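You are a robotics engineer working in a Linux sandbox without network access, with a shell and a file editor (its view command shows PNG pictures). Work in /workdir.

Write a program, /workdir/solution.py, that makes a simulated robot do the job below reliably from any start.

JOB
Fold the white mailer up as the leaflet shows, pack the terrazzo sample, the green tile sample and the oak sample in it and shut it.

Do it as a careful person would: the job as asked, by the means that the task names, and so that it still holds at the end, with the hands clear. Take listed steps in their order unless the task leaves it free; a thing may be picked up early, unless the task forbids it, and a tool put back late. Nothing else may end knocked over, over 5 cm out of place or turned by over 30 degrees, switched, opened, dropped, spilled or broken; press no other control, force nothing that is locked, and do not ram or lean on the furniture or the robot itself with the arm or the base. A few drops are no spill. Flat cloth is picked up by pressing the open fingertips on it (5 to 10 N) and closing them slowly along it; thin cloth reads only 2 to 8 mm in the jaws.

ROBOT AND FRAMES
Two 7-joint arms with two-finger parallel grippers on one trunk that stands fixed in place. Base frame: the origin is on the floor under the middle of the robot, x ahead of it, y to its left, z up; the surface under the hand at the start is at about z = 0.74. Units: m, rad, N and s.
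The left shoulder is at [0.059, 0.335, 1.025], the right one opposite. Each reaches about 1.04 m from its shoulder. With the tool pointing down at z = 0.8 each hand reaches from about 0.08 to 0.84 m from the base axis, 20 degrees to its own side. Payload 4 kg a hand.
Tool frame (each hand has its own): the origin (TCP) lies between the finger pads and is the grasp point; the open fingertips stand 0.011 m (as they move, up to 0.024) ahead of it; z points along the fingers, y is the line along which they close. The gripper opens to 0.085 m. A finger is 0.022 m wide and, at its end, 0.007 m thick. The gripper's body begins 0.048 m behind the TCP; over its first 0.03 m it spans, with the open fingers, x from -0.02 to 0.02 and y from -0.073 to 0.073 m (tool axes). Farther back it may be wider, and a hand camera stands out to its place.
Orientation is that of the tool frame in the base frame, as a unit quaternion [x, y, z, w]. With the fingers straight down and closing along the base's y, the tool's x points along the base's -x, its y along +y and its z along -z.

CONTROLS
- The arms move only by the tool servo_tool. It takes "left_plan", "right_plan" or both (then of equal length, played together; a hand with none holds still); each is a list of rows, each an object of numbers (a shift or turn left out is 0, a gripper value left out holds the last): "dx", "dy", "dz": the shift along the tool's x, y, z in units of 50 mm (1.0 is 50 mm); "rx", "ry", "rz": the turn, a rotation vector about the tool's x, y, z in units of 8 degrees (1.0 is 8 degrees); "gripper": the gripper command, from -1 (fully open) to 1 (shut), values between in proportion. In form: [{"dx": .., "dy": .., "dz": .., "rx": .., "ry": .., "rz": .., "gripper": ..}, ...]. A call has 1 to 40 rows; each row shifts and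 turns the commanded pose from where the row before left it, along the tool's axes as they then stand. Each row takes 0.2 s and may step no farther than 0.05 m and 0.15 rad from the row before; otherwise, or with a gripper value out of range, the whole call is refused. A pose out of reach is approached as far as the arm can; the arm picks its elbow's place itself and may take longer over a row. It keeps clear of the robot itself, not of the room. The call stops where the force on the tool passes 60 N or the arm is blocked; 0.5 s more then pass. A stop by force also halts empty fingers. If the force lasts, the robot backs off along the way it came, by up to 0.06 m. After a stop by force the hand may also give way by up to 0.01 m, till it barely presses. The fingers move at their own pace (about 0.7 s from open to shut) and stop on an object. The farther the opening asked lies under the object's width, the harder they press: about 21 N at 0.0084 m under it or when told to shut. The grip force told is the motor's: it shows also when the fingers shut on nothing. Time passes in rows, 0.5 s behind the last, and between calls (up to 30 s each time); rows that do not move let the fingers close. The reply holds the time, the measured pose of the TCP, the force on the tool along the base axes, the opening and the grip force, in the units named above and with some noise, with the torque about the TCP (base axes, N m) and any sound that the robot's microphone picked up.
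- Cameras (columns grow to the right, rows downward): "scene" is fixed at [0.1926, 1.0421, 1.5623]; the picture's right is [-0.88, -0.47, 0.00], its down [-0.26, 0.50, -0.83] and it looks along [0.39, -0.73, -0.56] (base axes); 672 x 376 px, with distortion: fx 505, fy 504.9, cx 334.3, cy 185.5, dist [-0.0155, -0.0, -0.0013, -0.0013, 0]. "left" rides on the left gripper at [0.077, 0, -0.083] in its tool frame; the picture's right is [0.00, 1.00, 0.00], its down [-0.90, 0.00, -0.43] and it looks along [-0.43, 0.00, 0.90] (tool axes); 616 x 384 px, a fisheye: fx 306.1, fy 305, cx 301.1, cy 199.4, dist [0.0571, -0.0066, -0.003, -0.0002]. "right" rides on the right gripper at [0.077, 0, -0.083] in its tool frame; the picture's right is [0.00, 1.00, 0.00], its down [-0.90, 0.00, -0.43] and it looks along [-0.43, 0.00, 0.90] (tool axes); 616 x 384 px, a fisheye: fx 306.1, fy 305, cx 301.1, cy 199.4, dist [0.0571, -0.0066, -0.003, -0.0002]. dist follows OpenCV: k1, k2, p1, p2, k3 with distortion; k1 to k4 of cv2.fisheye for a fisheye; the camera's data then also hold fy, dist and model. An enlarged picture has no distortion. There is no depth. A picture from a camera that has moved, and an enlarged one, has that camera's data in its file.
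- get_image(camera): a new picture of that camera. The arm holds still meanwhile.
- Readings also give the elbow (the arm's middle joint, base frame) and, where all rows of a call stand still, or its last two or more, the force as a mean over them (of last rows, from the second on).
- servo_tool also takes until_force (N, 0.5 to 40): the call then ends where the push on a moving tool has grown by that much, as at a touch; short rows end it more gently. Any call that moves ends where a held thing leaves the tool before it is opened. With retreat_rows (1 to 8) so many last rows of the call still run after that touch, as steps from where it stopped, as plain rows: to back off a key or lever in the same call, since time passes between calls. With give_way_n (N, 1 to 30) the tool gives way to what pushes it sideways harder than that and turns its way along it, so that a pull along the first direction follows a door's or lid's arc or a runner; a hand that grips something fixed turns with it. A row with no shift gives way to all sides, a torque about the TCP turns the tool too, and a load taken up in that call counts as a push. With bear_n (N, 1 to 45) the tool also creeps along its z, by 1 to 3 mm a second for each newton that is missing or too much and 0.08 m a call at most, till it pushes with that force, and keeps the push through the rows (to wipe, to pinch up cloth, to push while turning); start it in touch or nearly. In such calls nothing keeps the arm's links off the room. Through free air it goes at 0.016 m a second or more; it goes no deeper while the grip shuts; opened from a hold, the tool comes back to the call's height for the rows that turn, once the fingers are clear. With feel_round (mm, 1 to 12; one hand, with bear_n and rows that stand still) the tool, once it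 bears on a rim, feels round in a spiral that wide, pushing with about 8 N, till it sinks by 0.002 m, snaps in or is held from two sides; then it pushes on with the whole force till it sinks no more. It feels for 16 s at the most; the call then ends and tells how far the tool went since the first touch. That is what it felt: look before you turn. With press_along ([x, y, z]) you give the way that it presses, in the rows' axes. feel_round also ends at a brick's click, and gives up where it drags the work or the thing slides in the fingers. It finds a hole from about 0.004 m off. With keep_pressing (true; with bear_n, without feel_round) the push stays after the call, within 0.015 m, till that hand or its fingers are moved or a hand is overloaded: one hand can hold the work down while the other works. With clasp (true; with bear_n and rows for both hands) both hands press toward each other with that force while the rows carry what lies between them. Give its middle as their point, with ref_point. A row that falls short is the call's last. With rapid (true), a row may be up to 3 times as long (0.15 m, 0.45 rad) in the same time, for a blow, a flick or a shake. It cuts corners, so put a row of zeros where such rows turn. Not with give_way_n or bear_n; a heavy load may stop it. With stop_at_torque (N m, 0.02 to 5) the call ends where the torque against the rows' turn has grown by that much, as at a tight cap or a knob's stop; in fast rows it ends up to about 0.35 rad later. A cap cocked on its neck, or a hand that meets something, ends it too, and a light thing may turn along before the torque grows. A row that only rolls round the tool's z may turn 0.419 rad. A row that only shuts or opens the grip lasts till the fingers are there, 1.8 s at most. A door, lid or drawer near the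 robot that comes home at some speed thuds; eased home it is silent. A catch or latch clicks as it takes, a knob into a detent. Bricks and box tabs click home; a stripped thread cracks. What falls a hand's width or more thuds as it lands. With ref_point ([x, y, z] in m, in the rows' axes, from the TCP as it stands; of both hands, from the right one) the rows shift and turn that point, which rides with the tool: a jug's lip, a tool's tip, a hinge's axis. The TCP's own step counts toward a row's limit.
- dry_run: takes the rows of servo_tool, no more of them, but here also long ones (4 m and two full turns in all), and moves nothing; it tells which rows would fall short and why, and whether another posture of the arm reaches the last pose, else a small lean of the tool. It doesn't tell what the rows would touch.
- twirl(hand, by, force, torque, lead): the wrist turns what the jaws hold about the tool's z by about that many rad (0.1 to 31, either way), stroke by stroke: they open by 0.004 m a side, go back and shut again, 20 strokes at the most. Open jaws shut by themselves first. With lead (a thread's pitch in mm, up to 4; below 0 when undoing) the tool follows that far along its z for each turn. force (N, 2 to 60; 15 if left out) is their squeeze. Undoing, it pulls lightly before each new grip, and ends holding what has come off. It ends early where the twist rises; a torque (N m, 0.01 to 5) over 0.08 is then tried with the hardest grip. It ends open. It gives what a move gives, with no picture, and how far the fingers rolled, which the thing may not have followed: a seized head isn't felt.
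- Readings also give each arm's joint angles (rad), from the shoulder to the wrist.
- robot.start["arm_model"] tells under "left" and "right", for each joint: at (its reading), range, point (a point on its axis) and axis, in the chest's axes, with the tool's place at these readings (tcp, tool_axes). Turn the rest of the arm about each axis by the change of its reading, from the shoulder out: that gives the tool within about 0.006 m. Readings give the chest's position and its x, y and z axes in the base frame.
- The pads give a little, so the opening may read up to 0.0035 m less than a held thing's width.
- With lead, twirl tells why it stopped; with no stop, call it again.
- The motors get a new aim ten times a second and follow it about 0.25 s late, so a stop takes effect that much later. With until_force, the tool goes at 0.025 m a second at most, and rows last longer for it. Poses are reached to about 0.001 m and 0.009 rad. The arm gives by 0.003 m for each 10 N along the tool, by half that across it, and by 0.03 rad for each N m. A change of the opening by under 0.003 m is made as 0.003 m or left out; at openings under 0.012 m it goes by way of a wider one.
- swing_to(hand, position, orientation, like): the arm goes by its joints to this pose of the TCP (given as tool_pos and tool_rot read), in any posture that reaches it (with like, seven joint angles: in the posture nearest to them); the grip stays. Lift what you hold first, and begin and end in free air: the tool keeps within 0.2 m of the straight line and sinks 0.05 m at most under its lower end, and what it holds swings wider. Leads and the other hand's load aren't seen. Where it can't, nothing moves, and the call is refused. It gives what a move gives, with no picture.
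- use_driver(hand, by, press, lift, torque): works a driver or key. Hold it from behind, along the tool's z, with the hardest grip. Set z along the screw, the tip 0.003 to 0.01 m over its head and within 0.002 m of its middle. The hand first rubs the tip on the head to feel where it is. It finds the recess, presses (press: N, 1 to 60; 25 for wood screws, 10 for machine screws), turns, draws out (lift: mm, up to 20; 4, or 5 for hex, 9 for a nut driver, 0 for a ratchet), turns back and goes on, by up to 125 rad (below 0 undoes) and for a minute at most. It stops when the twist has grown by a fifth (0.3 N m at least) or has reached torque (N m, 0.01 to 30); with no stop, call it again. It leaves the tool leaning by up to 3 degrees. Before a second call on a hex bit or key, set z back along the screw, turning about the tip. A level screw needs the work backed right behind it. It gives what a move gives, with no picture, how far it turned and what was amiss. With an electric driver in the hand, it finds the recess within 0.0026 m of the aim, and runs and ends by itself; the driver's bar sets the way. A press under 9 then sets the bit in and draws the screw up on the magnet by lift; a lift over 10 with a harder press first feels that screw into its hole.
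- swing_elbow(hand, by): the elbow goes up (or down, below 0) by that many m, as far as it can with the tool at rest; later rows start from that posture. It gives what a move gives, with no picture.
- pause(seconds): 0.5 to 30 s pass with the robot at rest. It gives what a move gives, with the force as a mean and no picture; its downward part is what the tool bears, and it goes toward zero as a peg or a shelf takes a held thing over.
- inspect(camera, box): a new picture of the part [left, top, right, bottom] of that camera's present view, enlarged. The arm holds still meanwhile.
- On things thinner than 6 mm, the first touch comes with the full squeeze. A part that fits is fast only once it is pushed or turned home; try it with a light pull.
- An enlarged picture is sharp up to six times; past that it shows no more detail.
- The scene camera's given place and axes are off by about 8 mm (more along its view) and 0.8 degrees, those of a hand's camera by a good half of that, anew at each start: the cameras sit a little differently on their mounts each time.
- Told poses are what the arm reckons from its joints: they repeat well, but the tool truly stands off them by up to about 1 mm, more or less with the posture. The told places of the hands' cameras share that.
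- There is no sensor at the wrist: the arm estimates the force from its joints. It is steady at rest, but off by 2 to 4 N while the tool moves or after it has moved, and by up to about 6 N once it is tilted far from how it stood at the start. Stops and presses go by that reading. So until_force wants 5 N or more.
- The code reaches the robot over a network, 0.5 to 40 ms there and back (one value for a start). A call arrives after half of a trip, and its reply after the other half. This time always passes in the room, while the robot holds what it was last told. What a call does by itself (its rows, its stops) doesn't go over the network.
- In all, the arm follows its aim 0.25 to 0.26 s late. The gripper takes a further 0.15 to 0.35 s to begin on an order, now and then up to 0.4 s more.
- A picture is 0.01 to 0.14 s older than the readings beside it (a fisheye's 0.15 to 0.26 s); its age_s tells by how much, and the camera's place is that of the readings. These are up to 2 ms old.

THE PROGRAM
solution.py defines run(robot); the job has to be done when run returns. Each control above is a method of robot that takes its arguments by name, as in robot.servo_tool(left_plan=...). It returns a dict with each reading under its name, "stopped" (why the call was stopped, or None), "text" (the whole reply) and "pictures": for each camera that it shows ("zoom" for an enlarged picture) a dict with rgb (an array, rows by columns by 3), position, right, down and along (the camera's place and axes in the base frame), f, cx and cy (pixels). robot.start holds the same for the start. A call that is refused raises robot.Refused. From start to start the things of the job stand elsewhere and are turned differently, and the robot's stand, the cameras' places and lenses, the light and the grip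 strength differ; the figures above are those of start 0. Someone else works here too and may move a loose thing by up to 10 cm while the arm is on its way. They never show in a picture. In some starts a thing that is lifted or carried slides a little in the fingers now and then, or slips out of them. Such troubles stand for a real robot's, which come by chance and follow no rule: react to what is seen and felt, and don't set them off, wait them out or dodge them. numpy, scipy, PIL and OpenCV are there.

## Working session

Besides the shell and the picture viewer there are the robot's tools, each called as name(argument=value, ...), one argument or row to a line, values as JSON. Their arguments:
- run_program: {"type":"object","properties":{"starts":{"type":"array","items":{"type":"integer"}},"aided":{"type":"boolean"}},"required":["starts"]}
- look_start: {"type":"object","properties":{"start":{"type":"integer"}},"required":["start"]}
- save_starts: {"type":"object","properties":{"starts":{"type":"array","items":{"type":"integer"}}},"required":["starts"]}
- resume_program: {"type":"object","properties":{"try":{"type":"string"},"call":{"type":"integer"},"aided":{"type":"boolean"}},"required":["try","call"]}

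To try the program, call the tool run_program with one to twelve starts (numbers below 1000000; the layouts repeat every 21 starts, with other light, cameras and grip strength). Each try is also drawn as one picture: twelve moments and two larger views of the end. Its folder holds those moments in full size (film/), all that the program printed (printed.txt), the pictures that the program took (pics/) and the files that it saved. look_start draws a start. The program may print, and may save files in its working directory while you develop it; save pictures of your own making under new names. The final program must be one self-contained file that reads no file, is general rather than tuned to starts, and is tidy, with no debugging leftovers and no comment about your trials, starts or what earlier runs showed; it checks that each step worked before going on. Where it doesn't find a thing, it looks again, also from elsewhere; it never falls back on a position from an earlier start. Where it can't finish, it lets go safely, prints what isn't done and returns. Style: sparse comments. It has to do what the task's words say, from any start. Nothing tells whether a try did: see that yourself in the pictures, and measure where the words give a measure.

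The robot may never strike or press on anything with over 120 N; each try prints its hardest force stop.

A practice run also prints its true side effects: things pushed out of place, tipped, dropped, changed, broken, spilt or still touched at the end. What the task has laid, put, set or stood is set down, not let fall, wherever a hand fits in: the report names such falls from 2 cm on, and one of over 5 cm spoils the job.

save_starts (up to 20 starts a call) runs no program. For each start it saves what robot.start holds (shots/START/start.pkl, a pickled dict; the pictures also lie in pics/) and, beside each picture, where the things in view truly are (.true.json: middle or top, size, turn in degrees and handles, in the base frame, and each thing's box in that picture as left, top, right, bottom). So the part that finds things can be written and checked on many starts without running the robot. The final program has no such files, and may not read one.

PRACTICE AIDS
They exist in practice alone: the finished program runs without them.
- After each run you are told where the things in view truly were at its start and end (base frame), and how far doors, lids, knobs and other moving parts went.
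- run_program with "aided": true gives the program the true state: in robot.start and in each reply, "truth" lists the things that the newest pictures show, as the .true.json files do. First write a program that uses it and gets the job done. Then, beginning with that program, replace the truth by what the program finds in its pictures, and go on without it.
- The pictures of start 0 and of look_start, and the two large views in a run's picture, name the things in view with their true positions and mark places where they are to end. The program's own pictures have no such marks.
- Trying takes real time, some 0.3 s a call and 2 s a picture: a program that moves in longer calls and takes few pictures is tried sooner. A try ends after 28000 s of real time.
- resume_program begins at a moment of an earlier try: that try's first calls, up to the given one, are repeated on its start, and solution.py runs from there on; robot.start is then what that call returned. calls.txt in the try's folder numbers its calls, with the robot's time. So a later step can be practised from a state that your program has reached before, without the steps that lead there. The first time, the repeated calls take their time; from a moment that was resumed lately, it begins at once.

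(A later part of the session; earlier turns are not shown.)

View /workdir/runs/054_start21/film.png

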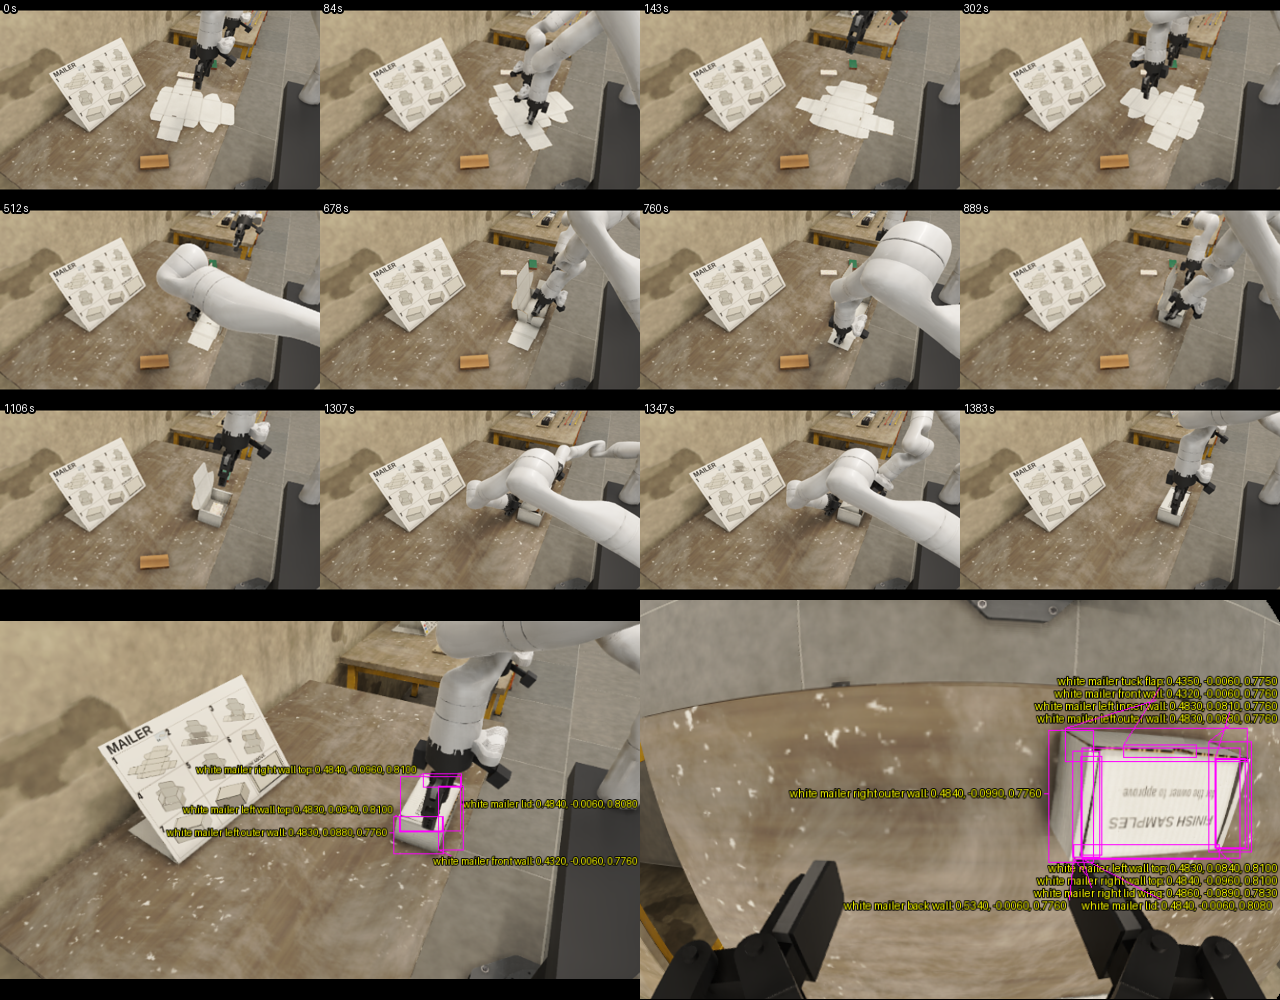

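run_program(
  starts=[29,30,31,32,33,34,35],
  aided=true,
)

```text
start 29: the program ran to its end; ended at 1070 s after 508 calls; force stops 0; side effects: none; picture: runs/055_start29/film.png
truly, at the start (base frame, m): white mailer middle [0.545, 0.001, 0.741], turned -82.0 degrees; terrazzo sample middle [0.824, -0.17, 0.748], turned 51.0 degrees; white mailer inside top [0.549, 0.001, 0.743], turned -82.0 degrees; green tile sample middle [0.622, -0.301, 0.748], turned 170.0 degrees; oak sample middle [0.793, 0.312, 0.748], turned 171.0 degrees; white mailer left wall top middle [0.521, 0.165, 0.741], turned to -0.0 degrees (shut 90.0, open 0.0); white mailer left outer wall middle [0.526, 0.127, 0.741], turned to -0.0 degrees (shut 90.0, open 0.0); white mailer left inner wall middle [0.516, 0.201, 0.741], turned to -0.0 degrees (shut 90.0, open 0.0); white mailer left front ear middle [0.445, 0.1, 0.741], turned to -0.0 degrees (shut 90.0, open 0.0); white mailer left back ear middle [0.612, 0.124, 0.741], turned to 0.0 degrees (shut 90.0, open 0.0); white mailer front wall middle [0.46, -0.012, 0.741], turned to -0.0 degrees (shut 90.0, open 0.0); white mailer back wall middle [0.63, 0.013, 0.741], turned to -0.0 degrees (shut 90.0, open 0.0); white mailer left lid wing middle [0.697, 0.132, 0.741], turned to 0.0 degrees (shut 90.0, open 0.0); white mailer right front ear middle [0.478, -0.123, 0.741], turned to -0.0 degrees (shut 90.0, open 0.0); white mailer lid middle [0.714, 0.026, 0.741], turned to -0.0 degrees (shut 90.0, open 0.0); white mailer right outer wall middle [0.564, -0.126, 0.741], turned to -0.0 degrees (shut 90.0, open 0.0)
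truly, at the end (base frame, m): white mailer left wall top middle [0.518, 0.078, 0.81], turned to 93.2 degrees (shut 90.0, open 0.0); white mailer right wall top middle [0.525, -0.102, 0.81], turned to 93.3 degrees (shut 90.0, open 0.0); white mailer left outer wall middle [0.518, 0.081, 0.776], turned to 89.6 degrees (shut 90.0, open 0.0); white mailer left lid wing middle [0.521, 0.071, 0.783], turned to 88.1 degrees (shut 90.0, open 0.0); white mailer right outer wall middle [0.525, -0.105, 0.776], turned to 89.6 degrees (shut 90.0, open 0.0); white mailer right lid wing middle [0.527, -0.094, 0.783], turned to 88.6 degrees (shut 90.0, open 0.0); white mailer left inner wall middle [0.518, 0.075, 0.776], turned to 87.2 degrees (shut 90.0, open 0.0); white mailer right inner wall middle [0.525, -0.099, 0.776], turned to 86.6 degrees (shut 90.0, open 0.0); white mailer lid middle [0.522, -0.012, 0.808], turned to 91.5 degrees (shut 90.0, open 0.0); white mailer front wall middle [0.47, -0.014, 0.776], turned to 89.3 degrees (shut 90.0, open 0.0); white mailer tuck flap middle [0.473, -0.014, 0.775], turned to 88.1 degrees (shut 90.0, open 0.0); white mailer back wall middle [0.572, -0.01, 0.776], turned to 91.1 degrees (shut 90.0, open 0.0)
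truly, parts that move: white mailer left wall top turns from 90 (shut) to 0 (open) degrees: -0 at the start, -0.4 to 93.5 on the way, 93.2 at the end; white mailer left outer wall turns from 90 (shut) to 0 (open) degrees: -0 at the start, -2.2 to 90.4 on the way, 89.6 at the end; white mailer left inner wall turns from 90 (shut) to 0 (open) degrees: -0 at the start, -0 to 128.4 on the way, 87.2 at the end; white mailer left front ear turns from 90 (shut) to 0 (open) degrees: -0 at the start, -29.1 to 146.2 on the way, 89.4 at the end; white mailer left back ear turns from 90 (shut) to 0 (open) degrees: 0 at the start, -12.8 to 146.4 on the way, 89.4 at the end; white mailer front wall turns from 90 (shut) to 0 (open) degrees: -0 at the start, -0 to 147.5 on the way, 89.3 at the end; white mailer back wall turns from 90 (shut) to 0 (open) degrees: -0 at the start, -0 to 99.7 on the way, 91.1 at the end; white mailer left lid wing turns from 90 (shut) to 0 (open) degrees: 0 at the start, 0 to 92.6 on the way, 88.1 at the end

start 30: the program ran to its end; ended at 1163 s after 565 calls; force stops 0; side effects: none; picture: runs/055_start30/film.png
truly, at the start (base frame, m): white mailer middle [0.548, 0.025, 0.741], turned -80.0 degrees; terrazzo sample middle [0.817, -0.083, 0.748], turned -52.0 degrees; white mailer inside top [0.552, 0.026, 0.743], turned -80.0 degrees; green tile sample middle [0.689, -0.208, 0.748], turned 152.0 degrees; oak sample middle [0.757, 0.349, 0.748], turned 42.0 degrees; white mailer left inner wall middle [0.514, 0.225, 0.741], turned to 0.0 degrees (shut 90.0, open 0.0); white mailer left wall top middle [0.521, 0.188, 0.741], turned to 0.0 degrees (shut 90.0, open 0.0); white mailer left outer wall middle [0.527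, 0.151, 0.741], turned to -0.0 degrees (shut 90.0, open 0.0); white mailer right inner wall middle [0.581, -0.175, 0.741], turned to 0.0 degrees (shut 90.0, open 0.0); white mailer right wall top middle [0.575, -0.139, 0.741], turned to -0.0 degrees (shut 90.0, open 0.0); white mailer right front ear middle [0.483, -0.1, 0.741], turned to -0.0 degrees (shut 90.0, open 0.0); white mailer left back ear middle [0.613, 0.15, 0.741], turned to 0.0 degrees (shut 90.0, open 0.0); white mailer left front ear middle [0.446, 0.122, 0.741], turned to -0.0 degrees (shut 90.0, open 0.0); white mailer right outer wall middle [0.569, -0.101, 0.741], turned to -0.0 degrees (shut 90.0, open 0.0); white mailer left lid wing middle [0.698, 0.159, 0.741], turned to 0.0 degrees (shut 90.0, open 0.0); white mailer right back ear middle [0.65, -0.072, 0.741], turned to 0.0 degrees (shut 90.0, open 0.0)
truly, at the end (base frame, m): white mailer right wall top middle [0.501, -0.099, 0.81], turned to 92.5 degrees (shut 90.0, open 0.0); white mailer left wall top middle [0.493, 0.082, 0.811], turned to 85.8 degrees (shut 90.0, open 0.0); white mailer right outer wall middle [0.501, -0.102, 0.776], turned to 89.6 degrees (shut 90.0, open 0.0); white mailer right lid wing middle [0.503, -0.091, 0.783], turned to 88.3 degrees (shut 90.0, open 0.0); white mailer left outer wall middle [0.493, 0.085, 0.776], turned to 89.6 degrees (shut 90.0, open 0.0); white mailer left lid wing middle [0.495, 0.074, 0.783], turned to 88.7 degrees (shut 90.0, open 0.0); white mailer right inner wall middle [0.501, -0.095, 0.777], turned to 87.7 degrees (shut 90.0, open 0.0); white mailer left inner wall middle [0.493, 0.078, 0.777], turned to 94.0 degrees (shut 90.0, open 0.0); white mailer lid middle [0.497, -0.009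, 0.808], turned to 91.5 degrees (shut 90.0, open 0.0); white mailer front wall middle [0.445, -0.011, 0.776], turned to 89.3 degrees (shut 90.0, open 0.0); white mailer tuck flap middle [0.448, -0.011, 0.775], turned to 88.1 degrees (shut 90.0, open 0.0); white mailer back wall middle [0.548, -0.006, 0.776], turned to 91.1 degrees (shut 90.0, open 0.0)
truly, parts that move: white mailer left inner wall turns from 90 (shut) to 0 (open) degrees: 0 at the start, 0 to 125.5 on the way, 94 at the end; white mailer left wall top turns from 90 (shut) to 0 (open) degrees: 0 at the start, -0.5 to 86.9 on the way, 85.8 at the end; white mailer left outer wall turns from 90 (shut) to 0 (open) degrees: -0 at the start, -1.5 to 90.5 on the way, 89.6 at the end; white mailer right inner wall turns from 90 (shut) to 0 (open) degrees: 0 at the start, 0 to 124.2 on the way, 87.7 at the end; white mailer right wall top turns from 90 (shut) to 0 (open) degrees: -0 at the start, -0.4 to 93.8 on the way, 92.5 at the end; white mailer right front ear turns from 90 (shut) to 0 (open) degrees: -0 at the start, -37.4 to 145.9 on the way, 89.4 at the end; white mailer left back ear turns from 90 (shut) to 0 (open) degrees: 0 at the start, -12.1 to 146.5 on the way, 89.4 at the end; white mailer left front ear turns from 90 (shut) to 0 (open) degrees: -0 at the start, -37.4 to 144 on the way, 89.4 at the end

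start 31: the program ran to its end; ended at 1160 s after 537 calls; force stops 0; side effects: none; picture: runs/055_start31/film.png
truly, at the start (base frame, m): white mailer middle [0.532, -0.08, 0.741], turned -79.0 degrees; terrazzo sample middle [0.89, -0.21, 0.748], turned -113.0 degrees; white mailer inside top [0.536, -0.08, 0.743], turned -79.0 degrees; green tile sample middle [0.891, -0.328, 0.748], turned -16.0 degrees; oak sample middle [0.563, 0.313, 0.748], turned -173.0 degrees; white mailer left inner wall middle [0.493, 0.118, 0.741], turned to -0.0 degrees (shut 90.0, open 0.0); white mailer left wall top middle [0.5, 0.082, 0.741], turned to -0.0 degrees (shut 90.0, open 0.0); white mailer left outer wall middle [0.507, 0.045, 0.741], turned to -0.0 degrees (shut 90.0, open 0.0); white mailer left back ear middle [0.593, 0.047, 0.741], turned to 0.0 degrees (shut 90.0, open 0.0); white mailer right front ear middle [0.471, -0.207, 0.741], turned to -0.0 degrees (shut 90.0, open 0.0); white mailer left front ear middle [0.427, 0.014, 0.741], turned to -0.0 degrees (shut 90.0, open 0.0); white mailer right outer wall middle [0.557, -0.206, 0.741], turned to -0.0 degrees (shut 90.0, open 0.0); white mailer right wall top middle [0.564, -0.243, 0.741], turned to -0.0 degrees (shut 90.0, open 0.0); white mailer left lid wing middle [0.678, 0.058, 0.741], turned to 0.0 degrees (shut 90.0, open 0.0); white mailer right inner wall middle [0.571, -0.279, 0.741], turned to -0.0 degrees (shut 90.0, open 0.0); white mailer front wall middle [0.448, -0.097, 0.741], turned to -0.0 degrees (shut 90.0, open 0.0)
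truly, at the end (base frame, m): white mailer left wall top middle [0.515, 0.077, 0.81], turned to 93.0 degrees (shut 90.0, open 0.0); white mailer right wall top middle [0.522, -0.103, 0.81], turned to 93.1 degrees (shut 90.0, open 0.0); white mailer left outer wall middle [0.515, 0.081, 0.776], turned to 89.6 degrees (shut 90.0, open 0.0); white mailer left lid wing middle [0.518, 0.07, 0.783], turned to 88.1 degrees (shut 90.0, open 0.0); white mailer right outer wall middle [0.522, -0.106, 0.776], turned to 89.6 degrees (shut 90.0, open 0.0); white mailer right lid wing middle [0.523, -0.096, 0.783], turned to 88.1 degrees (shut 90.0, open 0.0); white mailer left inner wall middle [0.515, 0.074, 0.777], turned to 87.4 degrees (shut 90.0, open 0.0); white mailer right inner wall middle [0.522, -0.1, 0.777], turned to 87.3 degrees (shut 90.0, open 0.0); white mailer lid middle [0.519, -0.013, 0.808], turned to 91.5 degrees (shut 90.0, open 0.0); white mailer front wall middle [0.467, -0.015, 0.776], turned to 89.3 degrees (shut 90.0, open 0.0); white mailer tuck flap middle [0.47, -0.015, 0.775], turned to 88.1 degrees (shut 90.0, open 0.0); white mailer back wall middle [0.569, -0.011, 0.776], turned to 91.1 degrees (shut 90.0, open 0.0)
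truly, parts that move: white mailer left inner wall turns from 90 (shut) to 0 (open) degrees: -0 at the start, -0 to 127.3 on the way, 87.4 at the end; white mailer left wall top turns from 90 (shut) to 0 (open) degrees: -0 at the start, -0.5 to 93.4 on the way, 93 at the end; white mailer left outer wall turns from 90 (shut) to 0 (open) degrees: -0 at the start, -1.9 to 90.4 on the way, 89.6 at the end; white mailer left back ear turns from 90 (shut) to 0 (open) degrees: 0 at the start, -13.1 to 145.3 on the way, 89.4 at the end; white mailer right front ear turns from 90 (shut) to 0 (open) degrees: -0 at the start, -27.9 to 143.1 on the way, 89.4 at the end; white mailer left front ear turns from 90 (shut) to 0 (open) degrees: -0 at the start, -27.9 to 144.7 on the way, 89.4 at the end; white mailer right outer wall turns from 90 (shut) to 0 (open) degrees: -0 at the start, -0 to 90.4 on the way, 89.6 at the end; white mailer right wall top turns from 90 (shut) to 0 (open) degrees: -0 at the start, -0.3 to 93.5 on the way, 93.1 at the end

start 32: the program ran to its end; ended at 1083 s after 513 calls; force stops 0; side effects: none; picture: runs/055_start32/film.png
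truly, at the start (base frame, m): white mailer middle [0.596, 0.032, 0.741], turned -70.0 degrees; terrazzo sample middle [0.762, -0.147, 0.748], turned -70.0 degrees; white mailer inside top [0.6, 0.033, 0.743], turned -70.0 degrees; green tile sample middle [0.596, -0.286, 0.748], turned -138.0 degrees; oak sample middle [0.706, 0.435, 0.748], turned -46.0 degrees; white mailer left inner wall middle [0.527, 0.222, 0.741], turned to -0.0 degrees (shut 90.0, open 0.0); white mailer left wall top middle [0.54, 0.188, 0.741], turned to -0.0 degrees (shut 90.0, open 0.0); white mailer left outer wall middle [0.553, 0.152, 0.741], turned to -0.0 degrees (shut 90.0, open 0.0); white mailer left front ear middle [0.478, 0.109, 0.741], turned to -0.0 degrees (shut 90.0, open 0.0); white mailer left back ear middle [0.637, 0.166, 0.741], turned to 0.0 degrees (shut 90.0, open 0.0); white mailer right front ear middle [0.554, -0.103, 0.741], turned to -0.0 degrees (shut 90.0, open 0.0); white mailer front wall middle [0.515, 0.003, 0.741], turned to 0.0 degrees (shut 90.0, open 0.0); white mailer left lid wing middle [0.719, 0.19, 0.741], turned to 0.0 degrees (shut 90.0, open 0.0); white mailer back wall middle [0.677, 0.061, 0.741], turned to -0.0 degrees (shut 90.0, open 0.0); white mailer right outer wall middle [0.639, -0.089, 0.741], turned to -0.0 degrees (shut 90.0, open 0.0); white mailer right wall top middle [0.652, -0.125, 0.741], turned to -0.0 degrees (shut 90.0, open 0.0)
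truly, at the end (base frame, m): white mailer left wall top middle [0.51, 0.077, 0.81], turned to 93.2 degrees (shut 90.0, open 0.0); white mailer right wall top middle [0.522, -0.103, 0.81], turned to 93.3 degrees (shut 90.0, open 0.0); white mailer left outer wall middle [0.51, 0.08, 0.776], turned to 89.6 degrees (shut 90.0, open 0.0); white mailer left lid wing middle [0.512, 0.07, 0.783], turned to 88.1 degrees (shut 90.0, open 0.0); white mailer right outer wall middle [0.522, -0.106, 0.776], turned to 89.6 degrees (shut 90.0, open 0.0); white mailer right lid wing middle [0.524, -0.095, 0.783], turned to 88.2 degrees (shut 90.0, open 0.0); white mailer left inner wall middle [0.51, 0.074, 0.776], turned to 87.2 degrees (shut 90.0, open 0.0); white mailer right inner wall middle [0.522, -0.1, 0.776], turned to 87.1 degrees (shut 90.0, open 0.0); white mailer lid middle [0.516, -0.013, 0.808], turned to 91.5 degrees (shut 90.0, open 0.0); white mailer front wall middle [0.464, -0.016, 0.776], turned to 89.3 degrees (shut 90.0, open 0.0); white mailer tuck flap middle [0.467, -0.016, 0.775], turned to 88.1 degrees (shut 90.0, open 0.0); white mailer back wall middle [0.567, -0.009, 0.776], turned to 91.1 degrees (shut 90.0, open 0.0)
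truly, parts that move: white mailer left inner wall turns from 90 (shut) to 0 (open) degrees: -0 at the start, -0 to 126.4 on the way, 87.2 at the end; white mailer left wall top turns from 90 (shut) to 0 (open) degrees: -0 at the start, -0.5 to 93.5 on the way, 93.2 at the end; white mailer left outer wall turns from 90 (shut) to 0 (open) degrees: -0 at the start, -2.2 to 90.4 on the way, 89.6 at the end; white mailer left front ear turns from 90 (shut) to 0 (open) degrees: -0 at the start, -27.9 to 144.5 on the way, 89.4 at the end; white mailer left back ear turns from 90 (shut) to 0 (open) degrees: 0 at the start, -13.8 to 145.4 on the way, 89.4 at the end; white mailer right front ear turns from 90 (shut) to 0 (open) degrees: -0 at the start, -27.9 to 146.8 on the way, 89.4 at the end; white mailer front wall turns from 90 (shut) to 0 (open) degrees: 0 at the start, 0 to 147 on the way, 89.3 at the end; white mailer left lid wing turns from 90 (shut) to 0 (open) degrees: 0 at the start, 0 to 93.8 on the way, 88.1 at the end

start 33: the program ran to its end; ended at 1141 s after 533 calls; force stops 0; side effects: none; picture: runs/055_start33/film.png
truly, at the start (base frame, m): white mailer middle [0.55, -0.085, 0.741], turned -114.0 degrees; terrazzo sample middle [0.724, -0.338, 0.748], turned 150.0 degrees; white mailer inside top [0.553, -0.087, 0.743], turned -114.0 degrees; green tile sample middle [0.762, -0.489, 0.748], turned 96.0 degrees; oak sample middle [0.692, 0.194, 0.748], turned -74.0 degrees; white mailer left front ear middle [0.519, 0.052, 0.741], turned to -0.0 degrees (shut 90.0, open 0.0); white mailer left outer wall middle [0.602, 0.031, 0.741], turned to -0.0 degrees (shut 90.0, open 0.0); white mailer left wall top middle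 [0.618, 0.066, 0.741], turned to -0.0 degrees (shut 90.0, open 0.0); white mailer left inner wall middle [0.633, 0.1, 0.741], turned to -0.0 degrees (shut 90.0, open 0.0); white mailer front wall middle [0.471, -0.05, 0.741], turned to 0.0 degrees (shut 90.0, open 0.0); white mailer right inner wall middle [0.466, -0.27, 0.741], turned to -0.0 degrees (shut 90.0, open 0.0); white mailer left back ear middle [0.673, -0.017, 0.741], turned to 0.0 degrees (shut 90.0, open 0.0); white mailer right wall top middle [0.482, -0.237, 0.741], turned to -0.0 degrees (shut 90.0, open 0.0); white mailer right outer wall middle [0.497, -0.202, 0.741], turned to -0.0 degrees (shut 90.0, open 0.0); white mailer back wall middle [0.628, -0.121, 0.741], turned to -0.0 degrees (shut 90.0, open 0.0); white mailer right back ear middle [0.581, -0.223, 0.741], turned to 0.0 degrees (shut 90.0, open 0.0)
truly, at the end (base frame, m): white mailer left wall top middle [0.486, 0.076, 0.811], turned to 89.0 degrees (shut 90.0, open 0.0); white mailer right wall top middle [0.486, -0.104, 0.811], turned to 90.0 degrees (shut 90.0, open 0.0); white mailer left outer wall middle [0.486, 0.08, 0.776], turned to 89.6 degrees (shut 90.0, open 0.0); white mailer left lid wing middle [0.488, 0.069, 0.783], turned to 88.1 degrees (shut 90.0, open 0.0); white mailer right outer wall middle [0.486, -0.107, 0.776], turned to 89.6 degrees (shut 90.0, open 0.0); white mailer right lid wing middle [0.488, -0.097, 0.783], turned to 88.2 degrees (shut 90.0, open 0.0); white mailer left inner wall middle [0.486, 0.073, 0.777], turned to 91.3 degrees (shut 90.0, open 0.0); white mailer right inner wall middle [0.486, -0.101, 0.777], turned to 90.3 degrees (shut 90.0, open 0.0); white mailer lid middle [0.486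, -0.014, 0.808], turned to 91.5 degrees (shut 90.0, open 0.0); white mailer front wall middle [0.434, -0.014, 0.776], turned to 89.3 degrees (shut 90.0, open 0.0); white mailer tuck flap middle [0.437, -0.014, 0.775], turned to 88.1 degrees (shut 90.0, open 0.0); white mailer back wall middle [0.537, -0.014, 0.776], turned to 91.1 degrees (shut 90.0, open 0.0)
truly, parts that move: white mailer left front ear turns from 90 (shut) to 0 (open) degrees: -0 at the start, -40.3 to 147.9 on the way, 89.4 at the end; white mailer left outer wall turns from 90 (shut) to 0 (open) degrees: -0 at the start, -1.7 to 90.4 on the way, 89.6 at the end; white mailer left wall top turns from 90 (shut) to 0 (open) degrees: -0 at the start, -0.5 to 90 on the way, 89 at the end; white mailer left inner wall turns from 90 (shut) to 0 (open) degrees: -0 at the start, -0 to 126.5 on the way, 91.3 at the end; white mailer front wall turns from 90 (shut) to 0 (open) degrees: 0 at the start, 0 to 150.1 on the way, 89.3 at the end; white mailer right inner wall turns from 90 (shut) to 0 (open) degrees: -0 at the start, -0 to 125.3 on the way, 90.3 at the end; white mailer left back ear turns from 90 (shut) to 0 (open) degrees: 0 at the start, -12.9 to 145.5 on the way, 89.4 at the end; white mailer right wall top turns from 90 (shut) to 0 (open) degrees: -0 at the start, -0.4 to 91 on the way, 90 at the end

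start 34: the program ran to its end; ended at 1087 s after 512 calls; force stops 0; side effects: none; picture: runs/055_start34/film.png
truly, at the start (base frame, m): white mailer middle [0.574, -0.021, 0.741], turned -77.0 degrees; terrazzo sample middle [0.774, -0.183, 0.748], turned 19.0 degrees; white mailer inside top [0.577, -0.02, 0.743], turned -77.0 degrees; green tile sample middle [0.598, -0.324, 0.748], turned -81.0 degrees; oak sample middle [0.712, 0.258, 0.748], turned 155.0 degrees; white mailer left inner wall middle [0.529, 0.177, 0.741], turned to -0.0 degrees (shut 90.0, open 0.0); white mailer left wall top middle [0.537, 0.141, 0.741], turned to -0.0 degrees (shut 90.0, open 0.0); white mailer left outer wall middle [0.546, 0.104, 0.741], turned to -0.0 degrees (shut 90.0, open 0.0); white mailer right inner wall middle [0.618, -0.219, 0.741], turned to -0.0 degrees (shut 90.0, open 0.0); white mailer left front ear middle [0.466, 0.071, 0.741], turned to -0.0 degrees (shut 90.0, open 0.0); white mailer left back ear middle [0.631, 0.108, 0.741], turned to 0.0 degrees (shut 90.0, open 0.0); white mailer right wall top middle [0.61, -0.183, 0.741], turned to -0.0 degrees (shut 90.0, open 0.0); white mailer right front ear middle [0.516, -0.149, 0.741], turned to -0.0 degrees (shut 90.0, open 0.0); white mailer right outer wall middle [0.602, -0.146, 0.741], turned to -0.0 degrees (shut 90.0, open 0.0); white mailer left lid wing middle [0.716, 0.121, 0.741], turned to 0.0 degrees (shut 90.0, open 0.0); white mailer front wall middle [0.49, -0.04, 0.741], turned to 0.0 degrees (shut 90.0, open 0.0)
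truly, at the end (base frame, m): white mailer right wall top middle [0.487, -0.104, 0.811], turned to 86.1 degrees (shut 90.0, open 0.0); white mailer left wall top middle [0.482, 0.077, 0.81], turned to 93.2 degrees (shut 90.0, open 0.0); white mailer right outer wall middle [0.487, -0.107, 0.776], turned to 89.6 degrees (shut 90.0, open 0.0); white mailer right lid wing middle [0.489, -0.096, 0.783], turned to 88.8 degrees (shut 90.0, open 0.0); white mailer left outer wall middle [0.482, 0.08, 0.776], turned to 89.6 degrees (shut 90.0, open 0.0); white mailer left lid wing middle [0.484, 0.069, 0.783], turned to 88.1 degrees (shut 90.0, open 0.0); white mailer right inner wall middle [0.487, -0.1, 0.777], turned to 93.5 degrees (shut 90.0, open 0.0); white mailer left inner wall middle [0.482, 0.073, 0.776], turned to 87.2 degrees (shut 90.0, open 0.0); white mailer lid middle [0.485, -0.014, 0.808], turned to 91.5 degrees (shut 90.0, open 0.0); white mailer front wall middle [0.432, -0.015, 0.776], turned to 89.3 degrees (shut 90.0, open 0.0); white mailer tuck flap middle [0.435, -0.015, 0.775], turned to 88.1 degrees (shut 90.0, open 0.0); white mailer back wall middle [0.535, -0.012, 0.776], turned to 91.1 degrees (shut 90.0, open 0.0)
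truly, parts that move: white mailer left inner wall turns from 90 (shut) to 0 (open) degrees: -0 at the start, -0 to 126.5 on the way, 87.2 at the end; white mailer left wall top turns from 90 (shut) to 0 (open) degrees: -0 at the start, -0.5 to 93.5 on the way, 93.2 at the end; white mailer left outer wall turns from 90 (shut) to 0 (open) degrees: -0 at the start, -1.3 to 90.4 on the way, 89.6 at the end; white mailer right inner wall turns from 90 (shut) to 0 (open) degrees: -0 at the start, -0 to 123.9 on the way, 93.5 at the end; white mailer left front ear turns from 90 (shut) to 0 (open) degrees: -0 at the start, -32.7 to 145.5 on the way, 89.4 at the end; white mailer left back ear turns from 90 (shut) to 0 (open) degrees: 0 at the start, -11.3 to 145.2 on the way, 89.4 at the end; white mailer right wall top turns from 90 (shut) to 0 (open) degrees: -0 at the start, -0.3 to 87.3 on the way, 86.1 at the end; white mailer right front ear turns from 90 (shut) to 0 (open) degrees: -0 at the start, -32.7 to 145.2 on the way, 89.4 at the end

start 35: the program ran to its end; ended at 1128 s after 542 calls; force stops 0; side effects: none; picture: runs/055_start35/film.png
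truly, at the start (base frame, m): white mailer middle [0.576, -0.024, 0.741], turned -87.0 degrees; terrazzo sample middle [0.73, -0.466, 0.748], turned -155.0 degrees; white mailer inside top [0.58, -0.024, 0.743], turned -87.0 degrees; green tile sample middle [0.785, -0.243, 0.748], turned -121.0 degrees; oak sample middle [0.867, 0.277, 0.748], turned -56.0 degrees; white mailer right inner wall middle [0.586, -0.227, 0.741], turned to -0.0 degrees (shut 90.0, open 0.0); white mailer right wall top middle [0.584, -0.19, 0.741], turned to -0.0 degrees (shut 90.0, open 0.0); white mailer left front ear middle [0.485, 0.084, 0.741], turned to -0.0 degrees (shut 90.0, open 0.0); white mailer right outer wall middle [0.582, -0.152, 0.741], turned to -0.0 degrees (shut 90.0, open 0.0); white mailer right front ear middle [0.497, -0.141, 0.741], turned to -0.0 degrees (shut 90.0, open 0.0); white mailer left wall top middle [0.567, 0.141, 0.741], turned to -0.0 degrees (shut 90.0, open 0.0); white mailer left outer wall middle [0.569, 0.104, 0.741], turned to -0.0 degrees (shut 90.0, open 0.0); white mailer left inner wall middle [0.565, 0.178, 0.741], turned to -0.0 degrees (shut 90.0, open 0.0); white mailer front wall middle [0.49, -0.029, 0.741], turned to 0.0 degrees (shut 90.0, open 0.0); white mailer right back ear middle [0.666, -0.132, 0.741], turned to 0.0 degrees (shut 90.0, open 0.0); white mailer left back ear middle [0.654, 0.093, 0.741], turned to 0.0 degrees (shut 90.0, open 0.0)
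truly, at the end (base frame, m): white mailer left wall top middle [0.522, 0.075, 0.811], turned to 82.8 degrees (shut 90.0, open 0.0); white mailer right wall top middle [0.524, -0.106, 0.81], turned to 93.4 degrees (shut 90.0, open 0.0); white mailer left outer wall middle [0.522, 0.078, 0.776], turned to 89.7 degrees (shut 90.0, open 0.0); white mailer right outer wall middle [0.524, -0.109, 0.776], turned to 89.6 degrees (shut 90.0, open 0.0); white mailer right lid wing middle [0.526, -0.098, 0.783], turned to 88.2 degrees (shut 90.0, open 0.0); white mailer left lid wing middle [0.524, 0.067, 0.783], turned to 88.9 degrees (shut 90.0, open 0.0); white mailer left inner wall middle [0.522, 0.071, 0.778], turned to 96.8 degrees (shut 90.0, open 0.0); white mailer right inner wall middle [0.524, -0.103, 0.776], turned to 86.8 degrees (shut 90.0, open 0.0); white mailer lid middle [0.523, -0.016, 0.808], turned to 91.5 degrees (shut 90.0, open 0.0); white mailer front wall middle [0.471, -0.016, 0.776], turned to 89.3 degrees (shut 90.0, open 0.0); white mailer tuck flap middle [0.474, -0.016, 0.775], turned to 88.1 degrees (shut 90.0, open 0.0); white mailer back wall middle [0.574, -0.015, 0.776], turned to 91.1 degrees (shut 90.0, open 0.0)
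truly, parts that move: white mailer right inner wall turns from 90 (shut) to 0 (open) degrees: -0 at the start, -0 to 124.8 on the way, 86.8 at the end; white mailer right wall top turns from 90 (shut) to 0 (open) degrees: -0 at the start, -0.3 to 94.9 on the way, 93.4 at the end; white mailer left front ear turns from 90 (shut) to 0 (open) degrees: -0 at the start, -44.2 to 145 on the way, 89.5 at the end; white mailer right outer wall turns from 90 (shut) to 0 (open) degrees: -0 at the start, -0 to 90.5 on the way, 89.6 at the end; white mailer right front ear turns from 90 (shut) to 0 (open) degrees: -0 at the start, -44.2 to 145.2 on the way, 89.5 at the end; white mailer left wall top turns from 90 (shut) to 0 (open) degrees: -0 at the start, -0.5 to 83.9 on the way, 82.8 at the end; white mailer left outer wall turns from 90 (shut) to 0 (open) degrees: -0 at the start, -1.2 to 90.4 on the way, 89.7 at the end; white mailer left inner wall turns from 90 (shut) to 0 (open) degrees: -0 at the start, -0 to 127.4 on the way, 96.8 at the end
```

```bash
cd /workdir && dev/s 055 | sed 's/find blank; make room; //; s/fold right ears in; fold left ears in; //' ; grep -h -E 'o8.5|o7|o9' runs/05[345]*/log.txt | cut -c1-200 | head -40
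```

```text
### /workdir/runs/055_start29
drag green tile [624. -300. 740.] [624. -368. 740.]; drag oak [796. 312. 740.] [732. 316. 740.]; drag terrazzo [824. -172. 740.] [732. -248. 740.]; raise front wall; raise back wall; 108; raise right wall; curled; latch right wall; o8.5 F32 g4; raise left wall; curled; latch left wall; !! call 313 ['heard: click']; o8.5 F32 g4; lay lid back; pack terrazzo sample; stack 19.2; pack green tile sample; stack 35.1; pack oak sample; stack 51.3; fold wings in; shut lid; The mailer is folded, packed and shut.; 
#507 1067s LOOK 0.65 (521.8 -12.4 -88.1) err [ 0.2 -0.4 -0.3] f=90 b=91 lid=90 tuck=87 fe=90/90 be=90/90 o=90/90 t=92/92 i=88/88 w=83/86 | true: wR=89
### /workdir/runs/055_start30
drag green tile [692. -208. 740.] [696. -344. 740.]; drag oak [760. 352. 740.] [732. 352. 740.]; drag terrazzo [820. -84. 740.] [720. -224. 740.]; raise front wall; raise back wall; 108; raise right wall; curled; latch right wall; o8.5 F32 g4; raise left wall; curled; latch left wall; !! call 307 ['heard: click']; o8.5 F32 g12; lay lid back; pack terrazzo sample; stack 3.4; NOT DONE 0; stack 19.4; pack green tile sample; stack 35.5; pack oak sample; stack 35.8; NOT DONE 0; stack 51.3; fold wings in; shut lid; The mailer is folded, packed and shut.; 
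#564 1159s LOOK 0.65 (498.4 -7.9 -87.5) err [ 1.6  0.7 -0. ] f=90 b=91 lid=89 tuck=77 fe=90/90 be=90/90 o=90/90 t=92/92 i=88/88 w=86/86 | true: tL=86 iL=94 tuck=88
### /workdir/runs/055_start31
drag oak [564. 312. 740.] [564. 364. 740.]; drag terrazzo [892. -212. 740.] [732. -248. 740.]; Backing off: fingertips felt nothing.; drag green tile [892. -328. 740.] [732. -392. 740.]; drag terrazzo [956. -252. 740.] [732. -248. 740.]; raise front wall; raise back wall; 108; raise right wall; curled; latch right wall; !! call 268 ['heard: click']; o8.5 F32 g5; raise left wall; curled; latch left wall; !! call 334 ['heard: click']; o8.5 F32 g6; lay lid back; pack terrazzo sample; stack 19.1; pack green tile sample; stack 34.9; pack oak sample; stack 50.8; fold wings in; !! call 481 ['left hand out of reach, approached as far as arm can: row 16 (row 16: joint 6, 7 at its end (; Backing off: a move was cut short (out of reach).; !! call 487 ['left hand out of reach, approached as far as arm can: row 2 (row 2: joint 6, 7 at its end (1; shut lid; The mailer is folded, packed and shut.; 
#536 1156s LOOK 0.65 (519.2 -12.9 -87.9) err [ 0.6  0.1 -0.1] f=90 b=91 lid=90 tuck=74 fe=90/90 be=90/90 o=90/90 t=92/92 i=88/88 w=83/85 | true: wR=88 tuck=88
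### /workdir/runs/055_start32
drag terrazzo [764. -148. 740.] [768. -248. 740.]; drag terrazzo [768. -248. 740.] [732. -248. 740.]; drag green tile [596. -288. 740.] [636. -368. 740.]; raise front wall; raise back wall; 108; raise right wall; curled; latch right wall; o8.5 F32 g4; raise left wall; curled; latch left wall; !! call 319 ['heard: click']; o8.5 F32 g4; lay lid back; pack terrazzo sample; stack 19.1; pack green tile sample; stack 35.0; pack oak sample; stack 50.9; fold wings in; shut lid; The mailer is folded, packed and shut.; 
#512 1079s LOOK 0.66 (515.7 -12.9 -86.1) err [-0.3 -0.1  0.1] f=90 b=91 lid=92 tuck=82 fe=90/90 be=90/90 o=90/90 t=92/92 i=88/88 w=83/83 | true: wL=88 wR=88 tuck=88
### /workdir/runs/055_start33
drag oak [692. 192. 740.] [696. 244. 740.]; Backing off: fingertips felt nothing.; drag oak [756. 236. 740.] [732. 244. 740.]; drag green tile [764. -492. 740.] [720. -488. 740.]; raise front wall; raise back wall; 108; 108; raise right wall; curled; latch right wall; !! call 273 ['heard: click']; o8.5 F32 g8; raise left wall; curled; latch left wall; !! call 339 ['heard: click']; o8.5 F32 g11; lay lid back; pack terrazzo sample; stack 18.8; pack green tile sample; stack 34.7; pack oak sample; stack 50.9; fold wings in; shut lid; The mailer is folded, packed and shut.; 
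#532 1138s LOOK 0.65 (486.8 -15.2 -89.6) err [ 1.  -1.4  0.4] f=89 b=91 lid=90 tuck=69 fe=90/90 be=90/90 o=90/90 t=92/92 i=88/88 w=87/86 | true: tuck=88
### /workdir/runs/055_start34
drag green tile [596. -324. 740.] [612. -380. 740.]; drag terrazzo [772. -184. 740.] [720. -224. 740.]; raise front wall; raise back wall; 108; raise right wall; curled; latch right wall; !! call 244 ['heard: click']; o8.5 F32 g16; raise left wall; curled; latch left wall; !! call 309 ['heard: click']; o8.5 F32 g4; lay lid back; pack terrazzo sample; stack 18.9; pack green tile sample; stack 34.8; pack oak sample; stack 50.9; fold wings in; !! call 456 ['left hand out of reach, approached as far as arm can: row 17 (row 17: joint 6, 7 at its end (; Backing off: a move was cut short (out of reach).; !! call 462 ['left hand out of reach, approached as far as arm can: row 1 (row 1: joint 6, 7 at its end (1; shut lid; The mailer is folded, packed and shut.; 
#511 1083s LOOK 0.59 (484.7 -13.5 -88.5) err [ 0.3  0.1 -0. ] f=89 b=91 lid=91 tuck=90 fe=90/90 be=90/90 o=90/90 t=92/92 i=88/88 w=85/86 | true: tR=86 iR=94
### /workdir/runs/055_start35
drag green tile [788. -240. 740.] [732. -248. 740.]; drag oak [868. 280. 740.] [732. 280. 740.]; Backing off: fingertips felt nothing.; drag oak [816. 268. 740.] [732. 268. 740.]; raise front wall; raise back wall; 108; raise right wall; curled; latch right wall; o8.5 F32 g3; raise left wall; curled; latch left wall; !! call 313 ['heard: click']; o8.5 F32 g21; lay lid back; pack terrazzo sample; stack 3.5; NOT DONE 0; stack 19.3; pack green tile sample; stack 35.5; pack oak sample; stack 51.7; fold wings in; shut lid; The mailer is folded, packed and shut.; 
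#541 1124s LOOK 0.60 (524.2 -15.7 -89.6) err [ 1.  -0.1 -0.1] f=90 b=91 lid=90 tuck=80 fe=90/90 be=90/90 o=90/90 t=92/92 i=88/88 w=84/86 | true: tL=83 iL=97 tuck=88
#333 764s o8.5 F32 g5 | r [91.1 17.6 10. ] o9 F[ 3  1 30] j[96 41 61] | l [-200.6    0.8    2.2] o0 F[-6  0 51] j[ 53  34 119]
#397 879s o8.5 F32 g5 | r [ 87.5 -15.   71.7] o0 F[ 2  2 12] j[ 44  43 122] | l [-91.2  17.9   9.3] o10 F[-2  2 31] j[88 39 57]
#575 1230s opened | r [ 15.1 -30.8  85.8] o70 F[0 1 2] j[26 52 34] | l [-29.8  64.4  34.9] o0 F[ 0 -1  1] j[ 26  57 -19]
#577 1232s pressed | r [ 15.2 -32.7  69.2] o71 F[-1  3  8] j[27 49 32] | l [-29.7  64.4  34.9] o0 F[ 0 -1  1] j[ 26  57 -19]
#236 542s o8.5 F32 g4 | r [90.6 17.1  9.6] o9 F[ 5 -2 32] j[93 39 61] | l [-202.1    1.     2.1] o0 F[-8 -2 49] j[ 50  36 125]
#301 658s o8.5 F32 g5 | r [ 86.8 -14.4  71.9] o0 F[ 2  0 14] j[ 41  42 124] | l [-90.8  18.9   9.7] o10 F[-5  3 31] j[89 36 59]
#487 1038s opened | r [ 15.1 -30.9  87.5] o71 F[2 3 4] j[25 52 35] | l [-29.4  64.6  35.7] o0 F[-1  2 -1] j[-31  64  19]
#489 1041s pressed | r [ 14.9 -32.9  68.9] o71 F[2 1 6] j[26 50 34] | l [-29.3  64.5  35.7] o0 F[-1  2 -1] j[-31  64  19]
#250 584s o8.5 F32 g4 | r [91.1 17.2 10.3] o10 F[ 3 -1 35] j[92 40 58] | l [-200.9    1.     2.2] o0 F[-6 -2 48] j[ 50  40 130]
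#315 697s o8.5 F32 g16 | r [ 86.8 -15.   72.1] o0 F[ 1  0 16] j[ 42  40 119] | l [-90.3  18.2  10.9] o10 F[-3  1 33] j[91 37 64]
#317 698s o8.5 F40 g16 | r [ 86.8 -15.   72.1] o0 F[ 1  0 16] j[ 42  40 119] | l [-90.4  18.2  10.1] o10 F[-4  0 41] j[92 37 63]
#495 1044s opened | r [ 14.5 -31.6  86.8] o71 F[-1  1  3] j[56 71  6] | l [-30.   64.9  34.1] o0 F[-3  0  2] j[-31  72  20]
#497 1047s pressed | r [ 14.4 -33.   69.4] o72 F[1 0 7] j[58 68  5] | l [-30.   64.8  34.2] o0 F[-3 -1  1] j[-31  72  20]
#347 782s o8.5 F32 g6 | r [89.3 17.7  9.7] o9 F[ 3  2 34] j[94 39 56] | l [-203.    -0.6    2.4] o0 F[-9 -3 51] j[ 48  36 128]
#412 896s o8.5 F32 g4 | r [ 87.  -14.8  71.9] o0 F[ 2  1 17] j[ 41  39 120] | l [-90.5  18.7   9.8] o10 F[-2  1 29] j[92 37 59]
#654 1350s opened | r [ 14.8 -30.9  88.6] o71 F[2 4 5] j[57 71  8] | l [-28.9  63.9  34.4] o0 F[1 0 1] j[-32  66  20]
#656 1352s pressed | r [ 14.6 -33.3  69.2] o71 F[1 3 6] j[59 69  6] | l [-28.9  63.9  34.4] o0 F[1 0 1] j[-32  66  20]
#393 907s o8.5 F32 g4 | r [91.9 19.3  9.7] o10 F[ 3  2 31] j[91 39 58] | l [-200.9    0.5    1.9] o0 F[-6 -1 46] j[ 51  40 129]
#458 1017s o8.5 F32 g5 | r [ 87.2 -15.1  71.7] o0 F[-2  2 13] j[ 40  39 120] | l [-90.5  18.1   9.1] o10 F[-3  4 31] j[93 37 62]
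#637 1363s opened | r [ 15.2 -31.4  86.2] o71 F[1 4 5] j[56 70  4] | l [-31.   64.4  34.9] o0 F[-1  0 -2] j[-28  72  19]
#639 1365s pressed | r [ 15.3 -33.5  69. ] o72 F[2 3 7] j[57 68  2] | l [-31.   64.4  34.9] o0 F[-1 -1 -2] j[-28  72  19]
#226 513s o8.5 F32 g5 | r [92.2 17.2  9.7] o10 F[ 5  3 31] j[92 39 63] | l [-202.5   -0.2    2.4] o0 F[-10  -4  51] j[ 48  36 127]
#292 627s o8.5 F32 g5 | r [ 86.8 -15.7  71.5] o0 F[ 2 -1 17] j[ 41  42 124] | l [-90.3  18.2  10. ] o10 F[-8  0 31] j[89 36 61]
#470 979s opened | r [ 15.2 -32.   87.3] o71 F[2 2 6] j[57 71 10] | l [-29.7  63.3  34.9] o0 F[-2 -2  2] j[-35  66  21]
#472 982s pressed | r [ 15.  -34.   68.9] o71 F[3 0 9] j[59 69  9] | l [-29.6  63.3  34.8] o0 F[-1 -2  2] j[-35  66  21]
#279 668s o8.5 F32 g13 | r [94.4 18.2 11.1] o10 F[ 6  2 28] j[89 39 64] | l [-201.3   -1.6    2.4] o0 F[-6 -5 47] j[ 47  41 133]
#344 782s o8.5 F32 g4 | r [ 86.8 -16.1  71.9] o0 F[ 1 -1 14] j[ 40  43 123] | l [-90.9  18.6  10. ] o10 F[-2  5 30] j[88 35 69]
#590 1242s opened | r [ 14.5 -30.   87.8] o72 F[2 1 6] j[58 73 11] | l [-31.1  64.5  34.5] o0 F[-1  1  2] j[-31  73  17]
#592 1245s pressed | r [ 14.7 -32.8  68.8] o72 F[-1  1  6] j[59 71 10] | l [-31.1  64.4  34.4] o0 F[-1  1  2] j[-31  73  17]
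#245 575s o8.5 F32 g4 | r [91.9 18.  10.1] o10 F[ 1 -1 34] j[90 38 60] | l [-200.8    0.3    2.5] o0 F[-4 -5 50] j[ 52  39 127]
#310 691s o8.5 F32 g8 | r [ 86.4 -15.5  71.9] o0 F[-1 -1 13] j[ 39  40 122] | l [-91.7  19.   10.5] o10 F[-2  2 31] j[93 37 60]
#519 1085s opened | r [ 15.  -31.4  87.4] o72 F[-1  1  3] j[57 71  8] | l [-29.4  63.3  33.6] o0 F[ 3 -1 -2] j[-31  69  20]
#521 1087s pressed | r [ 15.  -33.   69.3] o72 F[0 1 5] j[59 69  6] | l [-29.4  63.3  33.6] o0 F[ 3 -1 -2] j[-31  69  20]
#248 570s o8.5 F32 g4 | r [91.3 18.8 10. ] o10 F[ 2 -2 34] j[93 40 69] | l [-202.1    2.3    2.1] o0 F[-6 -3 48] j[ 45  36 129]
#313 686s o8.5 F32 g4 | r [ 87.  -15.6  71.8] o0 F[-2 -2 15] j[ 43  48 127] | l [-90.8  18.3   9.9] o10 F[-4  1 29] j[84 34 66]
#492 1037s opened | r [ 15.  -31.2  87.9] o72 F[-1 -1  6] j[26 55 37] | l [-29.9  63.4  34.6] o0 F[ 2 -2  3] j[-34  70  18]
#494 1039s pressed | r [ 14.5 -33.1  69.2] o72 F[-1 -1  7] j[27 53 36] | l [-30.   63.4  34.5] o0 F[ 2 -2  3] j[-34  70  18]
#242 566s o8.5 F32 g4 | r [89.1 19.2 10.6] o10 F[-1  1 34] j[95 39 63] | l [-201.3    0.4    2.2] o0 F[-6 -2 51] j[ 45  32 126]
#307 681s o8.5 F32 g12 | r [ 86.4 -15.4  72.2] o0 F[ 1 -2 15] j[ 42  44 125] | l [-91.3  19.3  10.7] o10 F[-2  1 32] j[89 37 56]
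#549 1129s opened | r [ 15.4 -31.1  87.7] o71 F[0 2 7] j[25 53 36] | l [-30.   62.3  35.8] o0 F[ 2  4 -1] j[ 24  62 -17]
```

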